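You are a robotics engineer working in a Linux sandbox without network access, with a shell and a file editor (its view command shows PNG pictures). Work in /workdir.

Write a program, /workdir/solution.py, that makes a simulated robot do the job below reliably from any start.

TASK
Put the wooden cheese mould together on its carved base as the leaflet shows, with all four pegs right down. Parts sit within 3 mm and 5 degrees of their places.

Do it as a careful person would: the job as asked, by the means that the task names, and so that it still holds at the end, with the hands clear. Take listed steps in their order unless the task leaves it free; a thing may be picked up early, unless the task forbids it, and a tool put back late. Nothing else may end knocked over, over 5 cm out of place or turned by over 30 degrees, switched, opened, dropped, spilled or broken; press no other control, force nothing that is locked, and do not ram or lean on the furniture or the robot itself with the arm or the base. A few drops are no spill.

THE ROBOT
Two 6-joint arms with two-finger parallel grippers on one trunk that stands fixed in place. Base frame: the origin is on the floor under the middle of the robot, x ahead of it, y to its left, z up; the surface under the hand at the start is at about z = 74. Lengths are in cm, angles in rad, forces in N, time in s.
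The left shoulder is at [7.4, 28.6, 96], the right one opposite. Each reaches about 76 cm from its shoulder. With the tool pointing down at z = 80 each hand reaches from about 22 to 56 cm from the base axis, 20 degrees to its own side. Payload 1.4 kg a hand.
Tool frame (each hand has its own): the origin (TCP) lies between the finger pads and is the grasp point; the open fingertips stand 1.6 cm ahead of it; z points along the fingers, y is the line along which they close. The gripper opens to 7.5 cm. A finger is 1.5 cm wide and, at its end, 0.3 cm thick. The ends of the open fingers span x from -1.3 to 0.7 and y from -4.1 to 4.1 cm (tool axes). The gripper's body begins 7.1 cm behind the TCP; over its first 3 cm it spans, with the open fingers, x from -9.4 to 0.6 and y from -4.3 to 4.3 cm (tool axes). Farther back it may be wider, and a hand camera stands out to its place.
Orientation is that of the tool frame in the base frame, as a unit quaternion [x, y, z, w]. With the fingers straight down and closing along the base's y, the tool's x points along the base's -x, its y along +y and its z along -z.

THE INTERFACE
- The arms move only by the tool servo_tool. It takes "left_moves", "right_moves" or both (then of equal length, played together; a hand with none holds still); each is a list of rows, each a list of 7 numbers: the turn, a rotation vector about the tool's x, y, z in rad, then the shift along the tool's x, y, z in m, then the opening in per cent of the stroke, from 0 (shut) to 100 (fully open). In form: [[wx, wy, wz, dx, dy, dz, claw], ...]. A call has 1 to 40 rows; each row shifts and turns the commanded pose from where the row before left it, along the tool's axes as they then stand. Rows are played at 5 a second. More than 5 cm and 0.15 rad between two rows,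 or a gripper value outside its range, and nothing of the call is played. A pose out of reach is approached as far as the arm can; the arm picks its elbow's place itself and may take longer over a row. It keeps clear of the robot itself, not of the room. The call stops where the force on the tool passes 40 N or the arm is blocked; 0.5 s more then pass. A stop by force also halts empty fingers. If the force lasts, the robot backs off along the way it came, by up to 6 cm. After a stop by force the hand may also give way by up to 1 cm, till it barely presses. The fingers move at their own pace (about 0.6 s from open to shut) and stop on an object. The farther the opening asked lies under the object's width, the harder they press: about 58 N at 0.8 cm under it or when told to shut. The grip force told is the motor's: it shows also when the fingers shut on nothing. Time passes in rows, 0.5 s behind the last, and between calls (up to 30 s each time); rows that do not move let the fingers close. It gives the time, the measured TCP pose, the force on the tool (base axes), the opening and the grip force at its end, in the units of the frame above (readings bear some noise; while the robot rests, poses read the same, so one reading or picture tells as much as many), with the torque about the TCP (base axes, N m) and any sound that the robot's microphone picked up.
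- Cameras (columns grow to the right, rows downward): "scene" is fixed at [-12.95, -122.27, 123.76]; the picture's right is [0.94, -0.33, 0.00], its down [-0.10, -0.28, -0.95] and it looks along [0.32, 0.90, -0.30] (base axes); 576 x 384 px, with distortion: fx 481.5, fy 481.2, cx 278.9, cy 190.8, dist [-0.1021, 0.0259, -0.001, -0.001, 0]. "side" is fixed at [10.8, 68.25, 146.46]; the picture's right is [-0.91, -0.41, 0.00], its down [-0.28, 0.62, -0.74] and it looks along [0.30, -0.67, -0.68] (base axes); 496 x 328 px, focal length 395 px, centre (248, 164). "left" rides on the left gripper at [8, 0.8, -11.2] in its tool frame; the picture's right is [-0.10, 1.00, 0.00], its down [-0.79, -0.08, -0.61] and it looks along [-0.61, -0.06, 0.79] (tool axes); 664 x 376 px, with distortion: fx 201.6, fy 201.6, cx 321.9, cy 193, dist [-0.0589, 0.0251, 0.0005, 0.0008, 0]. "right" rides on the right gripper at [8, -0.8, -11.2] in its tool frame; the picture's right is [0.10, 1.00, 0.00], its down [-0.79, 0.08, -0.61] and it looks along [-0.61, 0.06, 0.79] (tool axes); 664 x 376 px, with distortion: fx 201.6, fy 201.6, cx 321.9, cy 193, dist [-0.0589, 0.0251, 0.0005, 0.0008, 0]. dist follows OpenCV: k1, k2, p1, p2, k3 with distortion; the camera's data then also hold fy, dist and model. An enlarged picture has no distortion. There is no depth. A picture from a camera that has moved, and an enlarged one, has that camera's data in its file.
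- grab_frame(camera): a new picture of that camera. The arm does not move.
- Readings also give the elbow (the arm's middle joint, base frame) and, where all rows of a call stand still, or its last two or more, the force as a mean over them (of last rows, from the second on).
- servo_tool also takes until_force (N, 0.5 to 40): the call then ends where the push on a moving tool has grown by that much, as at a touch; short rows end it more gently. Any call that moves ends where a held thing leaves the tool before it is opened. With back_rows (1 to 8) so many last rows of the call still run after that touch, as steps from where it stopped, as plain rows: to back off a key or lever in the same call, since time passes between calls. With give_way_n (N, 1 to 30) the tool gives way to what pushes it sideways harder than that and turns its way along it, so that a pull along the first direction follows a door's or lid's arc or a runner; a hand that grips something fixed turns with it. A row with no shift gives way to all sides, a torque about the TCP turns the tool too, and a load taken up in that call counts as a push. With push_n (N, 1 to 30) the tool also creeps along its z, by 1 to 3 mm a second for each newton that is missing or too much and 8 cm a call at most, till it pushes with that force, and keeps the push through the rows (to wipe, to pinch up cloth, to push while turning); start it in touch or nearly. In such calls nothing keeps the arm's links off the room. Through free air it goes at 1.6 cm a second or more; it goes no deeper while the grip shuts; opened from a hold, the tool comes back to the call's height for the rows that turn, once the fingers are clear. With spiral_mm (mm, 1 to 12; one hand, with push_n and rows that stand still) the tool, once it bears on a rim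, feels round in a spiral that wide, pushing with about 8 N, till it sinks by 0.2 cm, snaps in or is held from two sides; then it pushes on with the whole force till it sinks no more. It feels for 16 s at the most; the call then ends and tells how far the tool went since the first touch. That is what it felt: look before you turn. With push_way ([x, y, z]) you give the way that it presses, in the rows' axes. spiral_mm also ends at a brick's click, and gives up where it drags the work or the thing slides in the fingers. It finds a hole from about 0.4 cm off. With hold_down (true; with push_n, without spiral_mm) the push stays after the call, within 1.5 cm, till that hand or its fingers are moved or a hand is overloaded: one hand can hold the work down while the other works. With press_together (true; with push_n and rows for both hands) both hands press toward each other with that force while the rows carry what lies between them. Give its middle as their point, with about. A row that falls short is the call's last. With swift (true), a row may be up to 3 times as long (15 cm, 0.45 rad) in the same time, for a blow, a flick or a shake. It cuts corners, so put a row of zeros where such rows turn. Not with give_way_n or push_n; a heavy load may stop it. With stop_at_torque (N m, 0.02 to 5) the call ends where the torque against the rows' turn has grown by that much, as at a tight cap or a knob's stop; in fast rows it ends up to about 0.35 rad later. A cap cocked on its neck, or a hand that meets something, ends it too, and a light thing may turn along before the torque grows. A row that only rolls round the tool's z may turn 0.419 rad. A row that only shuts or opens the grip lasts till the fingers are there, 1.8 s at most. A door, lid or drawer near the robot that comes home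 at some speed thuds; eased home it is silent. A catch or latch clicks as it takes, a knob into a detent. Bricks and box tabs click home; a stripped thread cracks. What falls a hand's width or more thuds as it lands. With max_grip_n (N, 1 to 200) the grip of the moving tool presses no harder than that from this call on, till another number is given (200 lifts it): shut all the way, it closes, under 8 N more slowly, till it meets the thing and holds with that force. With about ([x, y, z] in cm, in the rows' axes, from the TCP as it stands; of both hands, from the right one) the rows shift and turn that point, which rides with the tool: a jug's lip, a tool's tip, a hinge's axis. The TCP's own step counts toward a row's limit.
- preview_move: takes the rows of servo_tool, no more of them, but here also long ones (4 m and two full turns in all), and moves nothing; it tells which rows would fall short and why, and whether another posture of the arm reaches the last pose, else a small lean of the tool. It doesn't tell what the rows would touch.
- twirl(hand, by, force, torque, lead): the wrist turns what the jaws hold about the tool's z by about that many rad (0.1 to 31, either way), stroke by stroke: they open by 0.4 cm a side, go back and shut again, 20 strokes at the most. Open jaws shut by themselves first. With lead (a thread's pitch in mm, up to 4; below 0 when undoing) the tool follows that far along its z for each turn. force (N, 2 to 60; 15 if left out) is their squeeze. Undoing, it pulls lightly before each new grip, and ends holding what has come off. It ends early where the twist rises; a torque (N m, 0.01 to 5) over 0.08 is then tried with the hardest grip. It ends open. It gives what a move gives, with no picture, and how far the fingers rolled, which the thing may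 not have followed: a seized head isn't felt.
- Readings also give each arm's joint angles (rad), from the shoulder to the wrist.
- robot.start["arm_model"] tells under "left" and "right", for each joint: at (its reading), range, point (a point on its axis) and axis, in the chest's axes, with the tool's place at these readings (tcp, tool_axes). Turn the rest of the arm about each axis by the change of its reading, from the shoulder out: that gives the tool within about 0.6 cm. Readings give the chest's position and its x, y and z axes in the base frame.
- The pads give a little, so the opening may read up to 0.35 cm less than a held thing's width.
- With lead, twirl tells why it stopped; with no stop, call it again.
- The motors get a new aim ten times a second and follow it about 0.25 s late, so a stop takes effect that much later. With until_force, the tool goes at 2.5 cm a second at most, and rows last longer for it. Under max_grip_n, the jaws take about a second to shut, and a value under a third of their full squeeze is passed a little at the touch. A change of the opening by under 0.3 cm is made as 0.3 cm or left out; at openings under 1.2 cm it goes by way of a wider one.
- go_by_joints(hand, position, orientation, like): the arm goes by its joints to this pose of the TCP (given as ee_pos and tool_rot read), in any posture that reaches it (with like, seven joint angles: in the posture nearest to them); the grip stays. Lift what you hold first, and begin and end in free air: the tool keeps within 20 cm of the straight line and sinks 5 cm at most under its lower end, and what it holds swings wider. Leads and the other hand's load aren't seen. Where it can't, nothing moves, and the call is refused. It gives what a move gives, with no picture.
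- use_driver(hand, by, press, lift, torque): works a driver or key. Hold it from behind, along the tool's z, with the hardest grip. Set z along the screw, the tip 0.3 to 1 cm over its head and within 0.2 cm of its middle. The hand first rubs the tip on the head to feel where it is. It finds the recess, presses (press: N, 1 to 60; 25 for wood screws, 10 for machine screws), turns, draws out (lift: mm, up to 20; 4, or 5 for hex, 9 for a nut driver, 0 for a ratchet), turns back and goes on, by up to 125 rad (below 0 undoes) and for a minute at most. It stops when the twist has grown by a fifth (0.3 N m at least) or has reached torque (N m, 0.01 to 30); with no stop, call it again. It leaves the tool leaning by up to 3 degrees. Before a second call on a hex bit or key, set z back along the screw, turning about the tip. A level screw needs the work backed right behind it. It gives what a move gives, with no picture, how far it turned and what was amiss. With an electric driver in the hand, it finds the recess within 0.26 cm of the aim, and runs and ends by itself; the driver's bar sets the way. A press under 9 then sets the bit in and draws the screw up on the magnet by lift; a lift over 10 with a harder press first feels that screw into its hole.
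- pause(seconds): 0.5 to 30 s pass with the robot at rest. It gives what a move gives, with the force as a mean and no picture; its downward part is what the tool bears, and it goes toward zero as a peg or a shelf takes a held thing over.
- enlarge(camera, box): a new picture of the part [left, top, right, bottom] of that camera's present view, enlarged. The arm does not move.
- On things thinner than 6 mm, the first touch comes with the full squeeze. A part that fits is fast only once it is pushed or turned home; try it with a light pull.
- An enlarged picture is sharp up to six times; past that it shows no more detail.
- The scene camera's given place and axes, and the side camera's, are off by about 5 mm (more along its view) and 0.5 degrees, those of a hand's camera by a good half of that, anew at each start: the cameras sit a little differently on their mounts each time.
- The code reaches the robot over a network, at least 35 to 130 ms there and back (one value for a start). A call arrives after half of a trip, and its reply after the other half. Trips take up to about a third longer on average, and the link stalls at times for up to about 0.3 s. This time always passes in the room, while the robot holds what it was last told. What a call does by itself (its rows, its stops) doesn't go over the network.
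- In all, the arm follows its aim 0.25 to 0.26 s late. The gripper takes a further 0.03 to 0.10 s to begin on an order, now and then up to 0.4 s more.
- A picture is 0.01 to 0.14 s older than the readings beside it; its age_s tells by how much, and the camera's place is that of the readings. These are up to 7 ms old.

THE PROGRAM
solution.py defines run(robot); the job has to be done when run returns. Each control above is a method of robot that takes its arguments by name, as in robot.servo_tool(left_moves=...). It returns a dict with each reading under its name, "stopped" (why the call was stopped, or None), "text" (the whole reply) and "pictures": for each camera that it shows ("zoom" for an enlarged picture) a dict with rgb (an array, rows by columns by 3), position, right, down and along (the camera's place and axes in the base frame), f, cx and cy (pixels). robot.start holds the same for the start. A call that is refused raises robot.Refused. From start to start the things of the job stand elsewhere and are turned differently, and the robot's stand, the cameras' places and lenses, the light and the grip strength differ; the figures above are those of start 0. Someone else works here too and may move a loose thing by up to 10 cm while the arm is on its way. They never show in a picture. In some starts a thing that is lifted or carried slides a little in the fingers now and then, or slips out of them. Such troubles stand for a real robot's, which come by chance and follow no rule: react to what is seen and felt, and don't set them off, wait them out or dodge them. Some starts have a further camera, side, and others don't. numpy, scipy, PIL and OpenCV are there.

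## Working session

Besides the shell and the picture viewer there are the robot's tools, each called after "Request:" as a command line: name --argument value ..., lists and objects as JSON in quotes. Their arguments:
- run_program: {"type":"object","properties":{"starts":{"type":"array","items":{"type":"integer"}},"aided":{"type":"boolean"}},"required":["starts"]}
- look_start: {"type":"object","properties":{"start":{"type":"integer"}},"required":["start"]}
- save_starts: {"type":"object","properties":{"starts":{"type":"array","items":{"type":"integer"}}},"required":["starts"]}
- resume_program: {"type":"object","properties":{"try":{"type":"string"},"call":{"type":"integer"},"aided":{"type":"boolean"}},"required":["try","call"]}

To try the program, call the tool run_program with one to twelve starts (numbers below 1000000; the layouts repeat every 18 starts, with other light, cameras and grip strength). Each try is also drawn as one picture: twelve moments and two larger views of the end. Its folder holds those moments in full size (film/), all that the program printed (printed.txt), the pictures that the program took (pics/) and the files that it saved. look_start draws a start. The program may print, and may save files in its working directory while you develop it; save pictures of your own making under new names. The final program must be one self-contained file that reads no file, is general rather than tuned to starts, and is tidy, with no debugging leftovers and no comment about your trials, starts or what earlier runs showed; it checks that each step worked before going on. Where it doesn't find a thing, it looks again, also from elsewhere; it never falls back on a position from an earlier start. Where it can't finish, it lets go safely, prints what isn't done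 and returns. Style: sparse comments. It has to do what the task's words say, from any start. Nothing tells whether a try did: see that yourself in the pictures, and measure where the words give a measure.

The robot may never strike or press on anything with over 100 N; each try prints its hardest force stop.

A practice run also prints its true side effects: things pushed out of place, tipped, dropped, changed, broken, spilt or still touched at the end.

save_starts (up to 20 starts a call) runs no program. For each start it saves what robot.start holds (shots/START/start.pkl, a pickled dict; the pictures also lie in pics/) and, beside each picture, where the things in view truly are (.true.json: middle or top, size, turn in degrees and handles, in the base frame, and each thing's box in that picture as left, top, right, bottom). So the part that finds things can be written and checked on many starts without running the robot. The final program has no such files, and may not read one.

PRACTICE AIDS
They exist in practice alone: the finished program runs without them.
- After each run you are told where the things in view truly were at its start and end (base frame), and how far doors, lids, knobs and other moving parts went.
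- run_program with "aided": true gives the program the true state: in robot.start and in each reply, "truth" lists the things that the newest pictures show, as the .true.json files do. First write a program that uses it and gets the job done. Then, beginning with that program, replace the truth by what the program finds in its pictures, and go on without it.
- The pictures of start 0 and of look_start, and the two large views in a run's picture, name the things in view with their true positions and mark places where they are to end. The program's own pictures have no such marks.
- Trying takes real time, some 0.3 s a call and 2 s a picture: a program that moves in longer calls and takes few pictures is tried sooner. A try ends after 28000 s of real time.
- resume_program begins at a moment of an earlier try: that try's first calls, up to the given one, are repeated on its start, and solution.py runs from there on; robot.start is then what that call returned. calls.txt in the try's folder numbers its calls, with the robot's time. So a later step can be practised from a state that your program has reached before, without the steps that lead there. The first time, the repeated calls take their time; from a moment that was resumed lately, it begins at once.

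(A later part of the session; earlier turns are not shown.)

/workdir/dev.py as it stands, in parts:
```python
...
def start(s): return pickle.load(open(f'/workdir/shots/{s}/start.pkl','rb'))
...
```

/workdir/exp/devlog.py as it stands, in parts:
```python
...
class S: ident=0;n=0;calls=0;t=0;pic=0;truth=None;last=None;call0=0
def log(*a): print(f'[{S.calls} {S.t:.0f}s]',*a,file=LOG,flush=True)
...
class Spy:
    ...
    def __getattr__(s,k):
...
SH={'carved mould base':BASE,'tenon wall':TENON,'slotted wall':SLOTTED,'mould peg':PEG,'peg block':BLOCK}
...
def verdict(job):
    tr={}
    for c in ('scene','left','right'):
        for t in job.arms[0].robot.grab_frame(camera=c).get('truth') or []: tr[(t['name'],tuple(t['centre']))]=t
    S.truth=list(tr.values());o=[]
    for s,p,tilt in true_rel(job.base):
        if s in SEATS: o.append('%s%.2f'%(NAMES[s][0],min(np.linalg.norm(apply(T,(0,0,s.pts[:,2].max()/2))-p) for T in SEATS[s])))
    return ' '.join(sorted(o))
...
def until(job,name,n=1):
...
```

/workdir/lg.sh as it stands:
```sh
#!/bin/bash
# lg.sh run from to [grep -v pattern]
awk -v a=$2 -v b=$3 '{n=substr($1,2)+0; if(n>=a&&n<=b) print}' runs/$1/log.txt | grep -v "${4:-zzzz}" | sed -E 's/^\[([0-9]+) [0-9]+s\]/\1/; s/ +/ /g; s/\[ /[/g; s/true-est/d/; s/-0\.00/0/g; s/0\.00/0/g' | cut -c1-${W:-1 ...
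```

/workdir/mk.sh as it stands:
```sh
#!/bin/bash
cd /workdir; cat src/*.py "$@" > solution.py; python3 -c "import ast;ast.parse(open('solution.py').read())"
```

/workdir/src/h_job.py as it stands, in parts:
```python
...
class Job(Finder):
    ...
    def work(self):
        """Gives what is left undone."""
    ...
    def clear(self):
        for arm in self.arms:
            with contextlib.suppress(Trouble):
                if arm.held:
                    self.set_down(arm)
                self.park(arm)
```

Request:
run_program --starts '[67,53]' --aided true

```text
start 67: the program ran to its end; ended at 661 s after 408 calls; force stops 0; side effects: none; picture: runs/049_start67/film.png
truly, at the start (base frame, cm): carved mould base middle [41.8, -1.0, 75.0], turned -79.0 degrees; tenon wall middle [19.6, 13.8, 77.0], turned 90.0 degrees; slotted wall middle [37.9, 21.8, 77.0], turned 132.0 degrees; tenon wall middle [31.9, -41.8, 77.0], turned -111.0 degrees; slotted wall middle [38.6, -21.1, 77.0], turned 70.0 degrees; mould peg middle [25.2, 13.5, 78.0], turned -91.0 degrees; mould peg middle [25.1, 9.5, 78.0], turned -91.0 degrees; mould peg middle [25.1, 5.5, 78.0], turned -91.0 degrees; mould peg middle [25.0, 1.5, 78.0], turned -91.0 degrees; peg block middle [25.1, 7.5, 75.6], turned -91.0 degrees; leaflet middle [69.4, 4.7, 87.3], turned -97.0 degrees
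truly, at the end (base frame, cm): carved mould base middle [41.4, -1.0, 75.0], turned -78.0 degrees; tenon wall middle [47.0, 0.3, 78.4], turned 102.0 degrees; slotted wall middle [40.1, 4.8, 78.4], turned 102.0 degrees; tenon wall middle [35.7, -2.2, 78.4], turned -78.0 degrees; slotted wall middle [42.6, -6.7, 78.4], turned 102.0 degrees; mould peg middle [45.5, 7.3, 79.8], turned -63.0 degrees; mould peg middle [37.2, -9.2, 79.8], turned 27.0 degrees; mould peg middle [34.2, 4.8, 79.8], turned -78.0 degrees; mould peg middle [48.5, -6.7, 79.7], turned -78.0 degrees; peg block middle [25.1, 7.3, 75.6], turned -91.0 degrees
[] [] 405 p0.11 p0.11 p0.15 p0.16 s0.03 s0.16 t0.01 t0.13

start 53: the program ran to its end; ended at 706 s after 432 calls; force stops 0; side effects: none; picture: runs/049_start53/film.png
truly, at the start (base frame, cm): carved mould base middle [48.4, -5.3, 75.0], turned -79.0 degrees; tenon wall middle [33.5, 13.5, 77.0], turned -16.0 degrees; slotted wall middle [43.6, 21.0, 77.0], turned -90.0 degrees; tenon wall middle [27.5, -36.2, 77.0], turned 96.0 degrees; slotted wall middle [53.3, -32.5, 77.0], turned -168.0 degrees; mould peg middle [28.3, -5.8, 78.0], turned -74.0 degrees; mould peg middle [29.4, -9.6, 78.0], turned -74.0 degrees; mould peg middle [30.5, -13.5, 78.0], turned -74.0 degrees; mould peg middle [31.5, -17.3, 78.0], turned -74.0 degrees; peg block middle [29.9, -11.6, 75.6], turned -74.0 degrees
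truly, at the end (base frame, cm): carved mould base middle [48.0, -5.4, 75.0], turned -80.0 degrees; tenon wall middle [42.3, -6.5, 78.4], turned 100.0 degrees; slotted wall middle [46.9, 0.4, 78.4], turned -80.0 degrees; tenon wall middle [53.7, -4.4, 78.4], turned 100.0 degrees; slotted wall middle [49.1, -11.2, 78.4], turned -80.0 degrees; mould peg middle [43.6, -13.5, 79.8], turned 85.0 degrees; mould peg middle [55.0, -11.4, 79.8], turned -110.0 degrees; mould peg middle [41.0, 0.6, 79.7], turned -80.0 degrees; mould peg middle [52.5, 2.7, 79.8], turned -35.0 degrees; peg block middle [30.0, -11.5, 75.6], turned -74.0 degrees
[] [] 429 p0.08 p0.10 p0.13 p0.13 s0.13 s0.13 t0.03 t0.09
```

```bash
cd /workdir && sed -n 24,100p runs/048_start67/calls.txt | awk '{printf "%s:%s:%s ",$1,$2,substr($4,1,3)}'; echo; grep -E "MOVE|DRAW|FOUND" runs/049_start67/log.txt | head -9 | cut -c1-150; W=150 ./lg.sh 049_start67 25 48 | grep -v identify | tail -22;  grep -E "MOVE|DRAW|TROUB" runs/043_start49/log.txt | head -4 | cut -c1-150
```

```text
24:32.0:enl 25:36.5:ser 26:37.2:go_ 27:41.2:ser 28:42.0:go_ 29:42.0:gra 30:42.1:enl 31:42.8:enl 32:43.5:enl 33:47.2:ser 34:51.2:ser 35:51.9:go_ 36:58.8:ser 37:59.5:go_ 38:59.6:enl 39:61.8:ser 40:61.8:enl 41:63.3:ser 42:64.1:go_ 43:65.2:ser 44:68.0:ser 45:69.2:ser 46:74.9:ser 47:75.6:go_ 48:75.7:gra 49:76.0:enl 50:76.9:enl 51:81.1:ser 52:81.8:go_ 53:85.4:ser 54:86.1:go_ 55:86.2:gra 56:86.3:enl 57:87.2:enl 58:91.3:ser 59:92.0:go_ 60:96.0:ser 61:96.8:go_ 62:96.8:gra 63:96.9:enl 64:97.6:enl 65:98.6:enl 66:103.2:ser 67:104.0:go_ 68:108.0:ser 69:108.7:go_ 70:108.8:gra 71:108.8:enl 72:109.5:enl 73:110.2:enl 74:114.0:ser 75:119.5:ser 76:120.3:go_ 77:120.3:enl 78:122.4:ser 79:122.5:enl 80:123.9:ser 81:125.3:ser 82:126.4:ser 83:127.2:go_ 84:128.4:ser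 85:129.5:ser 86:132.3:ser 87:139.1:ser 88:139.8:go_ 89:143.4:ser 90:144.2:go_ 91:144.2:gra 92:144.6:enl 93:145.6:enl 94:149.7:ser 95:150.4:go_ 96:154.0:ser 97:154.7:go_ 98:154.8:gra 99:154.8:enl 100:155.7:enl 
[31 44s] FOUND base [42.43 -1.25 75.00] true-est [-0.63  0.25  0.00] yaw 1
[31 44s] FOUND slotted wall [38.05 22.00 77.00] true-est [-0.15 -0.20 -0.00] yaw 1
[31 44s] FOUND slotted wall [ 38.47 -20.98  77.00] true-est [ 0.13 -0.12  0.00] yaw 1
[31 44s] FOUND peg block [24.77  7.25 75.60] true-est [ 0.33  0.25 -0.00] yaw 1
[31 44s] FOUND tenon wall [19.46 13.67 77.00] true-est [0.14 0.13 0.00] yaw 1
[31 44s] FOUND tenon wall [ 31.30 -41.81  77.00] true-est [0.60 0.01 0.00] yaw 2
[31 44s] MOVE tenon wall [19.46 13.67] seat [0.00 5.82] risk 8.6 left skew 24 hold [-3.40  0.00  4.87] tilt 35 yaw -80
[84 135s] MOVE tenon wall [ 31.30 -41.81] seat [-0.00 -5.82] risk 0.0 right skew 0 hold [-0.06  0.00  5.00] tilt 5 yaw 101
[132 218s] MOVE slotted wall [38.05 22.00] seat [-5.80  0.00] risk 0.0 left skew 0 hold [-0.06  0.00  5.00] tilt 5 yaw 11
28 >> search
30 look right base 0.96 [42.43 -1.25 -80.03] err [0.18] [0.28 0.03] f 617 
31 try tenon wall 0.96 [31.50 -42.00 67.50]
31 try tenon wall lying 0.31 [29.73 -43.35 67.50]
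31 look right tenon wall 0.96 [31.30 -41.81 67.12] err [0.16] [0.77 0.14] f 653 
31 FOUND base [42.43 -1.25 75.00] d [-0.63 0.25 0] yaw 1
31 FOUND slotted wall [38.05 22.00 77.00] d [-0.15 -0.20 0] yaw 1
31 FOUND slotted wall [38.47 -20.98 77.00] d [0.13 -0.12 0] yaw 1
31 FOUND peg block [24.77 7.25 75.60] d [0.33 0.25 0] yaw 1
31 FOUND tenon wall [19.46 13.67 77.00] d [0.14 0.13 0] yaw 1
31 FOUND tenon wall [31.30 -41.81 77.00] d [0.60 0.01 0] yaw 2
31 MOVE tenon wall [19.46 13.67] seat [0 5.82] risk 8.6 left skew 24 hold [-3.40 0 4.87] tilt 35 yaw -80
32 claw 4.6 4.59
37 look left tenon wall 0.91 [19.52 13.41 -89.56] err [-0.44] [2.70 1.75] f 369 
38 slide miss [0.32 -0.32 0.12] [-0.68 -0.47 0.05] F [-0.5, -0.6, -0.4]
39 look left tenon wall 0.92 [19.46 13.36 -89.58] err [-0.42] [2.69 2.14] f 336 
41 settle True 2 [0.06 -0.26 0.07] [-0.22 -0.44 -0.30]
42 slide miss [-0.14 -0.33 0.30] [-0.56 -1.19 -0.08] F [0.9, -0.2, -0.1]
47 settle False 5 [-0.07 -0.16 0.31] [-0.26 -2.69 1.75]
48 claw 0 1.53
[31 43s] MOVE tenon wall [19.46 13.76] seat [-0.00 -5.82] risk 5.1 right skew 24 hold [-0.18  0.00  4.98] tilt 15 yaw 100
[73 117s] MOVE tenon wall [ 31.22 -41.87] seat [0.00 5.82] risk 0.5 right skew 0 hold [1.62 0.00 4.99] tilt -10 yaw -80
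[123 209s] MOVE slotted wall [37.96 21.96] seat [-5.80  0.00] risk 0.0 left skew 0 hold [-0.06  0.00  5.00] tilt 5 yaw 10
[171 271s] MOVE slotted wall [ 38.66 -21.04] seat [5.80 0.00] risk 0.0 right skew 0 hold [-0.06  0.00  5.00] tilt 5 yaw 10
```

```bash
cd /workdir && cat > exp/e20.py <<'E'
def run(robot):
    until(Job(Spy(robot)),'put',1)
E
./mk.sh exp/devlog.py exp/e20.py
```

```text
(no output)
```

Request:
run_program --starts '[85,103,121,139,157,175]' --aided true

```text
start 85: the program ran to its end; ended at 141 s after 86 calls; force stops 0; side effects: none; picture: runs/050_start85/film.png
truly, at the start (base frame, cm): carved mould base middle [41.8, -1.0, 75.0], turned -79.0 degrees; tenon wall middle [19.6, 13.8, 77.0], turned 90.0 degrees; slotted wall middle [37.9, 21.8, 77.0], turned 132.0 degrees; tenon wall middle [31.9, -41.8, 77.0], turned -111.0 degrees; slotted wall middle [38.6, -21.1, 77.0], turned 70.0 degrees; mould peg middle [25.2, 13.5, 78.0], turned -91.0 degrees; mould peg middle [25.1, 9.5, 78.0], turned -91.0 degrees; mould peg middle [25.1, 5.5, 78.0], turned -91.0 degrees; mould peg middle [25.0, 1.5, 78.0], turned -91.0 degrees; peg block middle [25.1, 7.5, 75.6], turned -91.0 degrees; leaflet middle [69.4, 4.7, 87.3], turned -97.0 degrees
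truly, at the end (base frame, cm): carved mould base middle [41.7, -1.0, 75.0], turned -78.0 degrees; tenon wall middle [36.1, -2.3, 78.4], turned 102.0 degrees; slotted wall middle [37.9, 21.8, 77.0], turned 132.0 degrees; tenon wall middle [31.9, -41.8, 77.0], turned -111.0 degrees; slotted wall middle [38.6, -21.1, 77.0], turned 70.0 degrees; mould peg middle [25.2, 13.5, 78.0], turned -91.0 degrees; mould peg middle [25.1, 9.5, 78.0], turned -91.0 degrees; mould peg middle [25.1, 5.5, 78.0], turned -91.0 degrees; mould peg middle [25.0, 1.5, 78.0], turned -91.0 degrees; peg block middle [25.1, 7.5, 75.6], turned -91.0 degrees
enough
[] 83 p10.22 p10.64 p12.83 p9.59 s15.12 s17.38 t0.13 t39.83

start 103: the program ran to its end; ended at 133 s after 83 calls; force stops 0; side effects: none; picture: runs/050_start103/film.png
truly, at the start (base frame, cm): carved mould base middle [41.8, -1.0, 75.0], turned -79.0 degrees; tenon wall middle [19.6, 13.8, 77.0], turned 90.0 degrees; slotted wall middle [37.9, 21.8, 77.0], turned 132.0 degrees; tenon wall middle [31.9, -41.8, 77.0], turned -111.0 degrees; slotted wall middle [38.6, -21.1, 77.0], turned 70.0 degrees; mould peg middle [25.2, 13.5, 78.0], turned -91.0 degrees; mould peg middle [25.1, 9.5, 78.0], turned -91.0 degrees; mould peg middle [25.1, 5.5, 78.0], turned -91.0 degrees; mould peg middle [25.0, 1.5, 78.0], turned -91.0 degrees; peg block middle [25.1, 7.5, 75.6], turned -91.0 degrees; leaflet middle [69.4, 4.7, 87.3], turned -97.0 degrees
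truly, at the end (base frame, cm): carved mould base middle [41.4, -1.1, 75.0], turned -78.0 degrees; tenon wall middle [47.0, 0.1, 78.4], turned 102.0 degrees; slotted wall middle [37.9, 21.8, 77.0], turned 132.0 degrees; tenon wall middle [31.9, -41.8, 77.0], turned -111.0 degrees; slotted wall middle [38.6, -21.1, 77.0], turned 70.0 degrees; mould peg middle [25.2, 13.5, 78.0], turned -91.0 degrees; mould peg middle [25.1, 9.5, 78.0], turned -91.0 degrees; mould peg middle [25.1, 5.5, 78.0], turned -91.0 degrees; mould peg middle [25.0, 1.5, 78.0], turned -91.0 degrees; peg block middle [25.1, 7.5, 75.6], turned -91.0 degrees
enough
[] 80 p10.42 p12.69 p9.30 p9.91 s14.94 s17.44 t0.09 t39.70

start 121: the program ran to its end; ended at 140 s after 83 calls; force stops 0; side effects: none; picture: runs/050_start121/film.png
truly, at the start (base frame, cm): carved mould base middle [41.8, -1.0, 75.0], turned -79.0 degrees; tenon wall middle [19.6, 13.8, 77.0], turned 90.0 degrees; slotted wall middle [37.9, 21.8, 77.0], turned 132.0 degrees; tenon wall middle [31.9, -41.8, 77.0], turned -111.0 degrees; slotted wall middle [38.6, -21.1, 77.0], turned 70.0 degrees; mould peg middle [25.2, 13.5, 78.0], turned -91.0 degrees; mould peg middle [25.1, 9.5, 78.0], turned -91.0 degrees; mould peg middle [25.1, 5.5, 78.0], turned -91.0 degrees; mould peg middle [25.0, 1.5, 78.0], turned -91.0 degrees; peg block middle [25.1, 7.5, 75.6], turned -91.0 degrees; leaflet middle [69.4, 4.7, 87.3], turned -97.0 degrees
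truly, at the end (base frame, cm): carved mould base middle [41.4, -1.0, 75.0], turned -78.0 degrees; tenon wall middle [47.0, 0.3, 78.4], turned 102.0 degrees; slotted wall middle [37.9, 21.8, 77.0], turned 132.0 degrees; tenon wall middle [31.9, -41.8, 77.0], turned -111.0 degrees; slotted wall middle [38.6, -21.1, 77.0], turned 70.0 degrees; mould peg middle [25.2, 13.5, 78.0], turned -91.0 degrees; mould peg middle [25.1, 9.5, 78.0], turned -91.0 degrees; mould peg middle [25.1, 5.5, 78.0], turned -91.0 degrees; mould peg middle [25.0, 1.5, 78.0], turned -91.0 degrees; peg block middle [25.1, 7.5, 75.6], turned -91.0 degrees
enough
[] 80 p10.38 p12.62 p9.29 p9.94 s15.04 s17.34 t0.13 t39.80

start 139: the program ran to its end; ended at 207 s after 126 calls; force stops 0; side effects: none; picture: runs/050_start139/film.png
truly, at the start (base frame, cm): carved mould base middle [41.8, -1.0, 75.0], turned -79.0 degrees; tenon wall middle [19.6, 13.8, 77.0], turned 90.0 degrees; slotted wall middle [37.9, 21.8, 77.0], turned 132.0 degrees; tenon wall middle [31.9, -41.8, 77.0], turned -111.0 degrees; slotted wall middle [38.6, -21.1, 77.0], turned 70.0 degrees; mould peg middle [25.2, 13.5, 78.0], turned -91.0 degrees; mould peg middle [25.1, 9.5, 78.0], turned -91.0 degrees; mould peg middle [25.1, 5.5, 78.0], turned -91.0 degrees; mould peg middle [25.0, 1.5, 78.0], turned -91.0 degrees; peg block middle [25.1, 7.5, 75.6], turned -91.0 degrees; leaflet middle [69.4, 4.7, 87.3], turned -97.0 degrees
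truly, at the end (base frame, cm): carved mould base middle [41.5, -1.0, 75.0], turned -78.0 degrees; tenon wall middle [47.1, 0.2, 78.4], turned 102.0 degrees; slotted wall middle [37.9, 21.8, 77.0], turned 132.0 degrees; tenon wall middle [31.9, -41.8, 77.0], turned -111.0 degrees; slotted wall middle [38.6, -21.1, 77.0], turned 70.0 degrees; mould peg middle [25.2, 13.5, 78.0], turned -91.0 degrees; mould peg middle [25.1, 9.5, 78.0], turned -91.0 degrees; mould peg middle [25.1, 5.5, 78.0], turned -91.0 degrees; mould peg middle [25.0, 1.5, 78.0], turned -91.0 degrees; peg block middle [25.1, 7.5, 75.6], turned -91.0 degrees
Starting over from what is there: the left arm fell short
enough
[] 123 p10.03 p10.46 p12.69 p9.39 s15.06 s17.35 t0.09 t39.81

start 157: the program ran to its end; ended at 133 s after 83 calls; force stops 0; side effects: none; picture: runs/050_start157/film.png
truly, at the start (base frame, cm): carved mould base middle [41.8, -1.0, 75.0], turned -79.0 degrees; tenon wall middle [19.6, 13.8, 77.0], turned 90.0 degrees; slotted wall middle [37.8, 21.9, 77.0], turned 132.0 degrees; tenon wall middle [31.9, -41.7, 77.0], turned -111.0 degrees; slotted wall middle [38.6, -21.1, 77.0], turned 70.0 degrees; mould peg middle [25.2, 13.5, 78.0], turned -91.0 degrees; mould peg middle [25.1, 9.5, 78.0], turned -91.0 degrees; mould peg middle [25.1, 5.5, 78.0], turned -91.0 degrees; mould peg middle [25.0, 1.5, 78.0], turned -91.0 degrees; peg block middle [25.1, 7.5, 75.6], turned -91.0 degrees; leaflet middle [69.4, 4.7, 87.3], turned -97.0 degrees
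truly, at the end (base frame, cm): carved mould base middle [41.3, -1.0, 75.0], turned -78.0 degrees; tenon wall middle [47.0, 0.1, 78.4], turned 102.0 degrees; slotted wall middle [37.8, 21.9, 77.0], turned 132.0 degrees; tenon wall middle [31.9, -41.7, 77.0], turned -111.0 degrees; slotted wall middle [38.6, -21.1, 77.0], turned 70.0 degrees; mould peg middle [25.2, 13.5, 78.0], turned -91.0 degrees; mould peg middle [25.1, 9.5, 78.0], turned -91.0 degrees; mould peg middle [25.1, 5.5, 78.0], turned -91.0 degrees; mould peg middle [25.0, 1.5, 78.0], turned -91.0 degrees; peg block middle [25.1, 7.5, 75.6], turned -91.0 degrees
enough
[] 80 p10.29 p12.55 p9.19 p9.85 s15.01 s17.44 t0.11 t39.69

start 175: the program ran to its end; ended at 1042 s after 441 calls; force stops 0; side effects: none; picture: runs/050_start175/film.png
truly, at the start (base frame, cm): carved mould base middle [41.8, -1.0, 75.0], turned -79.0 degrees; tenon wall middle [19.6, 13.8, 77.0], turned 90.0 degrees; slotted wall middle [37.8, 21.9, 77.0], turned 132.0 degrees; tenon wall middle [31.9, -41.7, 77.0], turned -111.0 degrees; slotted wall middle [38.6, -21.1, 77.0], turned 70.0 degrees; mould peg middle [25.2, 13.5, 78.0], turned -91.0 degrees; mould peg middle [25.1, 9.5, 78.0], turned -91.0 degrees; mould peg middle [25.1, 5.5, 78.0], turned -91.0 degrees; mould peg middle [25.0, 1.5, 78.0], turned -91.0 degrees; peg block middle [25.1, 7.5, 75.6], turned -91.0 degrees; leaflet middle [69.4, 4.7, 87.3], turned -97.0 degrees
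truly, at the end (base frame, cm): carved mould base middle [41.8, -1.0, 75.0], turned -79.0 degrees; tenon wall middle [20.3, 15.5, 74.8], turned 90.0 degrees; slotted wall middle [37.8, 21.9, 77.0], turned 132.0 degrees; tenon wall middle [31.9, -41.7, 77.0], turned -111.0 degrees; slotted wall middle [38.6, -21.1, 77.0], turned 70.0 degrees; mould peg middle [25.5, 13.5, 78.0], turned -92.0 degrees; mould peg middle [25.3, 9.5, 78.0], turned -92.0 degrees; mould peg middle [25.2, 5.5, 78.0], turned -92.0 degrees; mould peg middle [25.1, 1.5, 78.0], turned -92.0 degrees; peg block middle [25.2, 7.5, 75.6], turned -92.0 degrees
Starting over from what is there: a tenon wall slipped out of the left hand
Starting over from what is there: the right arm fell short
Starting over from what is there: the left arm fell short
Starting over from what is there: the right arm fell short
Starting over from what is there: the left arm fell short
Starting over from what is there: the left arm fell short
Starting over from what is there: the right arm fell short
Starting over from what is there: the left arm fell short
Starting over from what is there: the left arm fell short
Starting over from what is there: the right arm fell short
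Starting over from what is there: the left arm fell short
Starting over from what is there: the right arm fell short
['the right arm fell short', '2 x tenon wall not put in', '2 x slotted wall not put in', '4 x peg not put in']
[] 434 p10.36 p10.59 p12.68 p9.68 s15.10 s17.50 t23.92 t39.83
```

```bash
cd /workdir; grep -E "MOVE|MEND|TROUBLE|TEXT|DRAW|LIFT" runs/050_start175/log.txt | cut -c1-330 | head -44; echo; grep -E "MOVE|TROUBLE|TEXT" runs/050_start139/log.txt | cut -c1-400; W=150 ./lg.sh 050_start175 33 54 | grep -v "identify\|try"
```

```text
[31 44s] MOVE tenon wall [19.47 13.54] seat [-0.00 -5.82] risk 8.1 left skew 12 hold [-0.12  0.00  5.79] tilt 10 yaw -80
[45 78s] TEXT servo_tool heard: thud | stopped in row 9 (left hand): the held thing left the tool; the commanded pose is now the measured one
[45 78s] TROUBLE a tenon wall slipped out of the left hand
[75 123s] LIFT right tenon wall [18.97 15.50 74.80] [  19.01   18.32   75.68 -178.46    0.00  -90.63] risk 59.4
[76 155s] TEXT servo_tool right hand out of reach, approached as far as the arm can: row 20 (row 20: the arm would meet the robot's body; short by 1.4 cm and 0.017 rad)
[77 156s] TROUBLE the right arm fell short
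[110 208s] LIFT left tenon wall [20.89 15.78 74.80] [  20.96   18.90   75.69 -179.32   -0.00  -91.21] risk 51.1
[114 248s] TEXT servo_tool left hand out of reach, approached as far as the arm can: row 28 (row 28: the arm would meet the robot's body; short by 1.0 cm and 0.0 rad)
[115 249s] TROUBLE the left arm fell short
[146 295s] LIFT right tenon wall [20.86 15.74 74.80] [ 20.92  18.44  75.63 175.73   0.00 -91.38] risk 56.2
[147 330s] TEXT servo_tool right hand out of reach, approached as far as the arm can: row 22 (row 22: the arm would meet the robot's body; short by 0.8 cm and 0.0 rad)
[148 331s] TROUBLE the right arm fell short
[181 383s] LIFT left tenon wall [20.91 15.75 74.80] [  20.95   17.43   75.68 -178.46   -0.00  -91.34] risk 57.2
[184 422s] TEXT servo_tool left hand out of reach, approached as far as the arm can: row 27 (row 27: the arm would meet the robot's body; short by 0.8 cm and 0.0 rad)
[185 423s] TROUBLE the left arm fell short
[215 470s] LIFT left tenon wall [18.91 15.50 74.80] [ 18.90  14.30  75.63 175.73   0.00  89.32] risk 65.3
[218 508s] TEXT servo_tool left hand out of reach, approached as far as the arm can: row 29 (row 29: the arm would meet the robot's body; short by 2.5 cm and 0.0 rad)
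[219 509s] TROUBLE the left arm fell short
[250 556s] LIFT right tenon wall [20.88 15.74 74.80] [ 20.91  17.18  75.70 179.83   0.00 -91.26] risk 59.0
[253 594s] TEXT servo_tool right hand out of reach, approached as far as the arm can: row 5 (row 5: the arm would meet the robot's body; short by 0.4 cm and 0.0 rad)
[253 594s] TROUBLE the right arm fell short
[286 646s] LIFT left tenon wall [20.94 15.77 74.80] [ 21.01  18.77  75.70 180.00  -0.00 -91.30] risk 61.0
[291 688s] TEXT servo_tool left hand out of reach, approached as far as the arm can: row 2 (row 2: the arm would meet the robot's body; short by 0.6 cm and 0.017 rad)
[292 689s] TROUBLE the left arm fell short
[322 737s] LIFT left tenon wall [18.90 15.51 74.80] [ 18.89  14.19  75.68 178.46   0.00  89.30] risk 71.1
[325 774s] TEXT servo_tool left hand out of reach, approached as far as the arm can: row 28 (row 28: the arm would meet the robot's body; short by 2.7 cm and 0.0 rad)
[326 775s] TROUBLE the left arm fell short
[356 822s] LIFT right tenon wall [18.94 15.50 74.80] [  18.97   18.20   75.63 -175.73    0.00  -90.62] risk 74.0
[357 854s] TEXT servo_tool right hand out of reach, approached as far as the arm can: row 21 (row 21: the arm would meet the robot's body; short by 1.5 cm and 0.017 rad)
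[358 855s] TROUBLE the right arm fell short
[390 908s] LIFT left tenon wall [18.95 15.52 74.80] [  18.97   17.20   75.68 -178.46   -0.00  -90.78] risk 75.4
[393 945s] TEXT servo_tool left hand out of reach, approached as far as the arm can: row 25 (row 25: the arm would meet the robot's body; short by 2.3 cm and 0.0 rad)
[394 945s] TROUBLE the left arm fell short
[425 992s] LIFT right tenon wall [21.09 15.76 74.80] [  21.12   17.13   75.69 -179.32    0.00  -91.34] risk 67.0
[429 1029s] TEXT servo_tool right hand out of reach, approached as far as the arm can: row 4 (row 4: the arm would meet the robot's body; short by 0.4 cm and 0.0 rad)
[429 1029s] TROUBLE the right arm fell short

[31 45s] MOVE tenon wall [19.53 13.73] seat [-0.00 -5.82] risk 7.9 left skew 12 hold [-1.56  0.00  5.80] tilt 5 yaw -80
[41 70s] TEXT servo_tool left hand out of reach, approached as far as the arm can: row 6 (row 6: the arm would meet the robot's body; short by 0.4 cm and 0.0 rad)
[42 71s] TROUBLE the left arm fell short
[79 131s] MOVE tenon wall [19.55 13.85] seat [0.00 5.82] risk 8.4 left skew 24 hold [-3.40  0.00  4.87] tilt 35 yaw -79
37 look left tenon wall 0.94 [19.24 13.45 -90.27] err [-0.22] [2.70 0.15] f 341 
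38 slide miss [-0.09 -0.25 0.19] [-0.84 -0.36 -0.10] F [0.9, -0.5, 0.0]
39 look left tenon wall 0.94 [19.20 13.40 -90.38] err [-0.20] [2.71 0.33] f 315 
40 settle True 1 [-0.22 0 -0.27] [0.03 0.27 0.10]
41 slide miss [-0.51 -0.20 -0.09] [-0.79 -0.58 0.24] F [2.2, -0.7, -0.5]
42 settle True 1 [-0.25 -0.14 -0.10] [-1.05 -0.75 0.35]
43 claw 0 1.54
44 slide miss [-0.12 -0.01 -0.01] [0.29 0.34 -0.08] F [0.1, -0.2, -0.7]
44 >> put_tenon
45 TEXT servo_tool heard: thud | stopped in row 9 (left hand): the held thing left the tool; the commanded pose is now the measured one
45 TROUBLE a tenon wall slipped out of the left hand
45 >> back_off
47 claw 1.6 1.6
47 >> back_off
48 >> survey
50 >> search
52 look left base 0.96 [41.57 -1.08 -79.43] err [-0.03] [2.39 -0.08] f 419 
53 look left slotted wall 0.97 [37.90 21.82 40.98] err [-0.04] [2.28 0.09] f 516 
```

View /workdir/runs/050_start175/film.png

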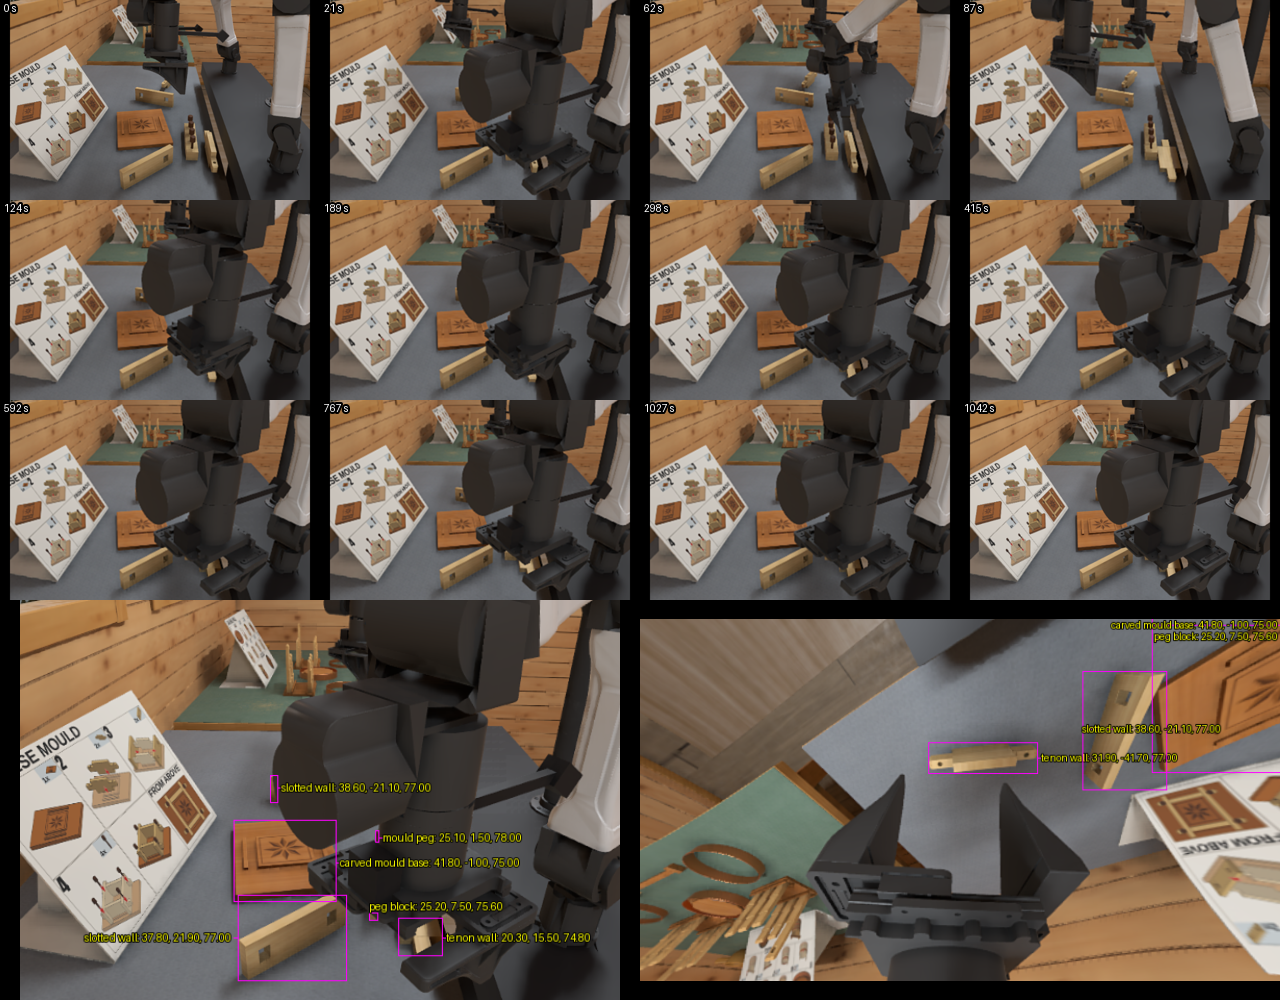

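```bash
cd /workdir && for f in runs/*/log.txt; do grep -H "left the tool\|slipped out" $f | grep -v "TEXT" | while IFS= read l; do r=$(echo $l | cut -d/ -f2); n=$(echo "$l" | sed -E 's/.*:\[([0-9]+) .*/\1/'); last=$(awk -v b=$n '{n=substr($1,2)+0; if(n<=b && $3==">>" && $4!="back_off") s=$4" @"n} END{print s}' $f); row=$(grep "^\[$n " $f | grep -o "heard: [a-z]*\|row [0-9]*" | tr '\n' ' '); echo "$r $n $(echo $l | sed 's/.*TROUBLE a //; s/ slipped.*//') | $last | $row"; done; done | tail -40
```

```text
032_start15 74 runs/032_start15/log.txt:[74 133s] STOPPED stopped in row 13 (right hand): the held thing left the tool; the commanded pose is now the measured one | t: 133.1 left_ee_pos: [24.0, 44.02, 97.57] left_tool_rot: [-0.296, 0.955, -0.001, 0.001] left_force: [-0.2, -0.6, -0.4] left_ft_torque: [0.01, 0.01, 0.01] left_finger_gap: 3.22 left_gripper_force: 0.0 left_joint angles: [-0.653, -0.002, 0.0, 1.843, 1.299, 1.567, -0.052] left_elbow: [7.51, 31.21, 122 | put_slotted @73 | row 13 
032_start15 74 slotted wall | put_slotted @73 | row 13 
034_start15 13 runs/034_start15/log.txt:[13 26s] STOPPED stopped in row 7 (left hand): the held thing left the tool; the commanded pose is now the measured one | t: 25.6 left_ee_pos: [47.56, -12.33, 89.0] left_tool_rot: [-0.347, 0.909, -0.144, 0.18] left_force: [-0.3, 1.4, -1.2] left_ft_torque: [-0.02, -0.06, -0.01] left_finger_gap: 0.0 left_gripper_force: 40.3 left_joint angles: [0.78, 1.023, 0.0, 0.714, 0.983, 1.775, 1.464] left_elbow: [23.41, 12.8, 109.81 | put_tenon @12 | row 7 
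034_start15 13 tenon wall | put_tenon @12 | row 7 
038_start26 571 runs/038_start26/log.txt:[571 1018s] STOPPED stopped in row 6 (left hand): the held thing left the tool; the commanded pose is now the measured one | t: 1017.7 left_ee_pos: [26.93, 37.55, 98.71] left_tool_rot: [-0.201, 0.979, 0.006, -0.026] left_force: [-0.8, 0.3, -0.8] left_ft_torque: [-0.01, -0.04, -0.02] left_finger_gap: 0.0 left_gripper_force: 37.9 left_joint angles: [-0.344, 0.024, 0.0, 1.782, 1.386, 1.592, 0.061] left_elbow: [8.5, 30.91, 12 | search @571 | row 6 
038_start26 571 peg | search @571 | row 6 
039_start38 268 runs/039_start38/log.txt:[268 452s] STOPPED stopped in row 8 (right hand): the held thing left the tool; the commanded pose is now the measured one | t: 452.3 left_ee_pos: [24.01, 44.03, 97.14] left_tool_rot: [-0.296, 0.955, -0.005, 0.011] left_force: [-0.5, 0.5, -0.5] left_ft_torque: [0.01, -0.05, -0.03] left_finger_gap: 3.25 left_gripper_force: 0.0 left_joint angles: [-0.661, -0.014, 0.0, 1.871, 1.267, 1.555, -0.061] left_elbow: [7.3, 30.99, 12 | inspect @256 | row 8 
039_start38 268 slotted wall | inspect @256 | row 8 
039_start41 188 runs/039_start41/log.txt:[188 311s] STOPPED stopped in row 7 (right hand): the held thing left the tool; the commanded pose is now the measured one | t: 311.2 left_ee_pos: [24.09, 43.98, 98.47] left_tool_rot: [-0.296, 0.953, 0.037, 0.057] left_force: [-0.8, -0.1, -0.7] left_ft_torque: [0.0, 0.03, 0.02] left_finger_gap: 3.15 left_gripper_force: 0.1 left_joint angles: [-0.628, -0.12, 0.0, 1.906, 1.223, 1.604, -0.028] left_elbow: [5.0, 29.31, 122.2] | put_slotted @187 | row 7 
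039_start41 188 slotted wall | put_slotted @187 | row 7 
039_start41 263 runs/039_start41/log.txt:[263 440s] STOPPED stopped in row 13 (right hand): the held thing left the tool; the commanded pose is now the measured one | t: 439.5 left_ee_pos: [24.01, 43.9, 98.42] left_tool_rot: [-0.297, 0.954, 0.03, 0.035] left_force: [0.6, -0.7, -0.3] left_ft_torque: [0.02, 0.0, -0.03] left_finger_gap: 3.15 left_gripper_force: 0.1 left_joint angles: [-0.627, -0.082, 0.0, 1.878, 1.26, 1.606, -0.026] left_elbow: [5.89, 29.9, 122.31] | put_peg @262 | row 13 
039_start41 263 peg | put_peg @262 | row 13 
043_start40 54 tenon wall | put_tenon @53 | row 5 
043_start48 82 tenon wall | put_tenon @81 | heard: thud row 9 
043_start55 120 tenon wall | put_tenon @119 | row 18 
044_start48 115 tenon wall | relay @105 | row 10 
045_start55 158 slotted wall | put_slotted @157 | heard: thud row 11 
047_start51 149 slotted wall | put_slotted @148 | heard: thud row 16 
047_start51 224 slotted wall | put_slotted @223 | row 10 
047_start59 148 tenon wall | put_tenon @147 | row 7 
050_start175 45 tenon wall | put_tenon @44 | heard: thud row 9 
```

```bash
cd /workdir && cat > exp/e21.py <<'E'
class Dropper(Spy):
    def servo_tool(s,**kw):
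        g=Spy.__getattr__(s,'servo_tool');key=next(k for k in kw if k.endswith('_moves'));rows=kw[key];name=key[:-6]
        fr=[f.name for f in traceback.extract_stack()]
        arm=S.job.arms[name=='right']
        if arm.held and 'travel' in fr and any(f.startswith('put_') for f in fr) and len(rows)>8 and S.drops<3 and S.rng.random()<(.3 if arm.held.wall else .35):
            k=int(S.rng.integers(4,min(len(rows)-3,19)));S.drops+=1
            log('DROP',arm.held.name,'row',k,'of',len(rows));S.notes.append('DROP '+arm.held.name[:5])
            g(**{key:[r[:6]+[0.0 if i<k-1 else 34.0] for i,r in enumerate(rows[:k+1])]})
            r=g(**{key:[[0.0]*7]*4})
            r=dict(Spy.__getattr__(s,'go_by_joints')(hand=name,position=list(map(float,r[name+'_ee_pos'])),orientation=list(map(float,r[name+'_tool_rot']))));r['stopped']='slip'
            tr={}
            for c in ('scene',):
                for t in Spy.__getattr__(s,'grab_frame')(camera=c).get('truth') or []:
                    if t['name'] in SH: log('   LANDED',t['name'],t['centre'],'tilt',t['tilt'],'yaw',t['yaw'])
            return r
        return g(**kw)
def run(robot):
    S.rng=np.random.default_rng(int(abs(sum(robot.start['pictures']['scene']['position']))*1e4));S.drops=0
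    job=S.job=Job(Dropper(robot))
    undone=job.work()
    job.clear()
    print(undone,S.notes,S.calls,verdict(job))
E
./mk.sh exp/devlog.py exp/e21.py; cp -r src src_051
```

```text
(no output)
```

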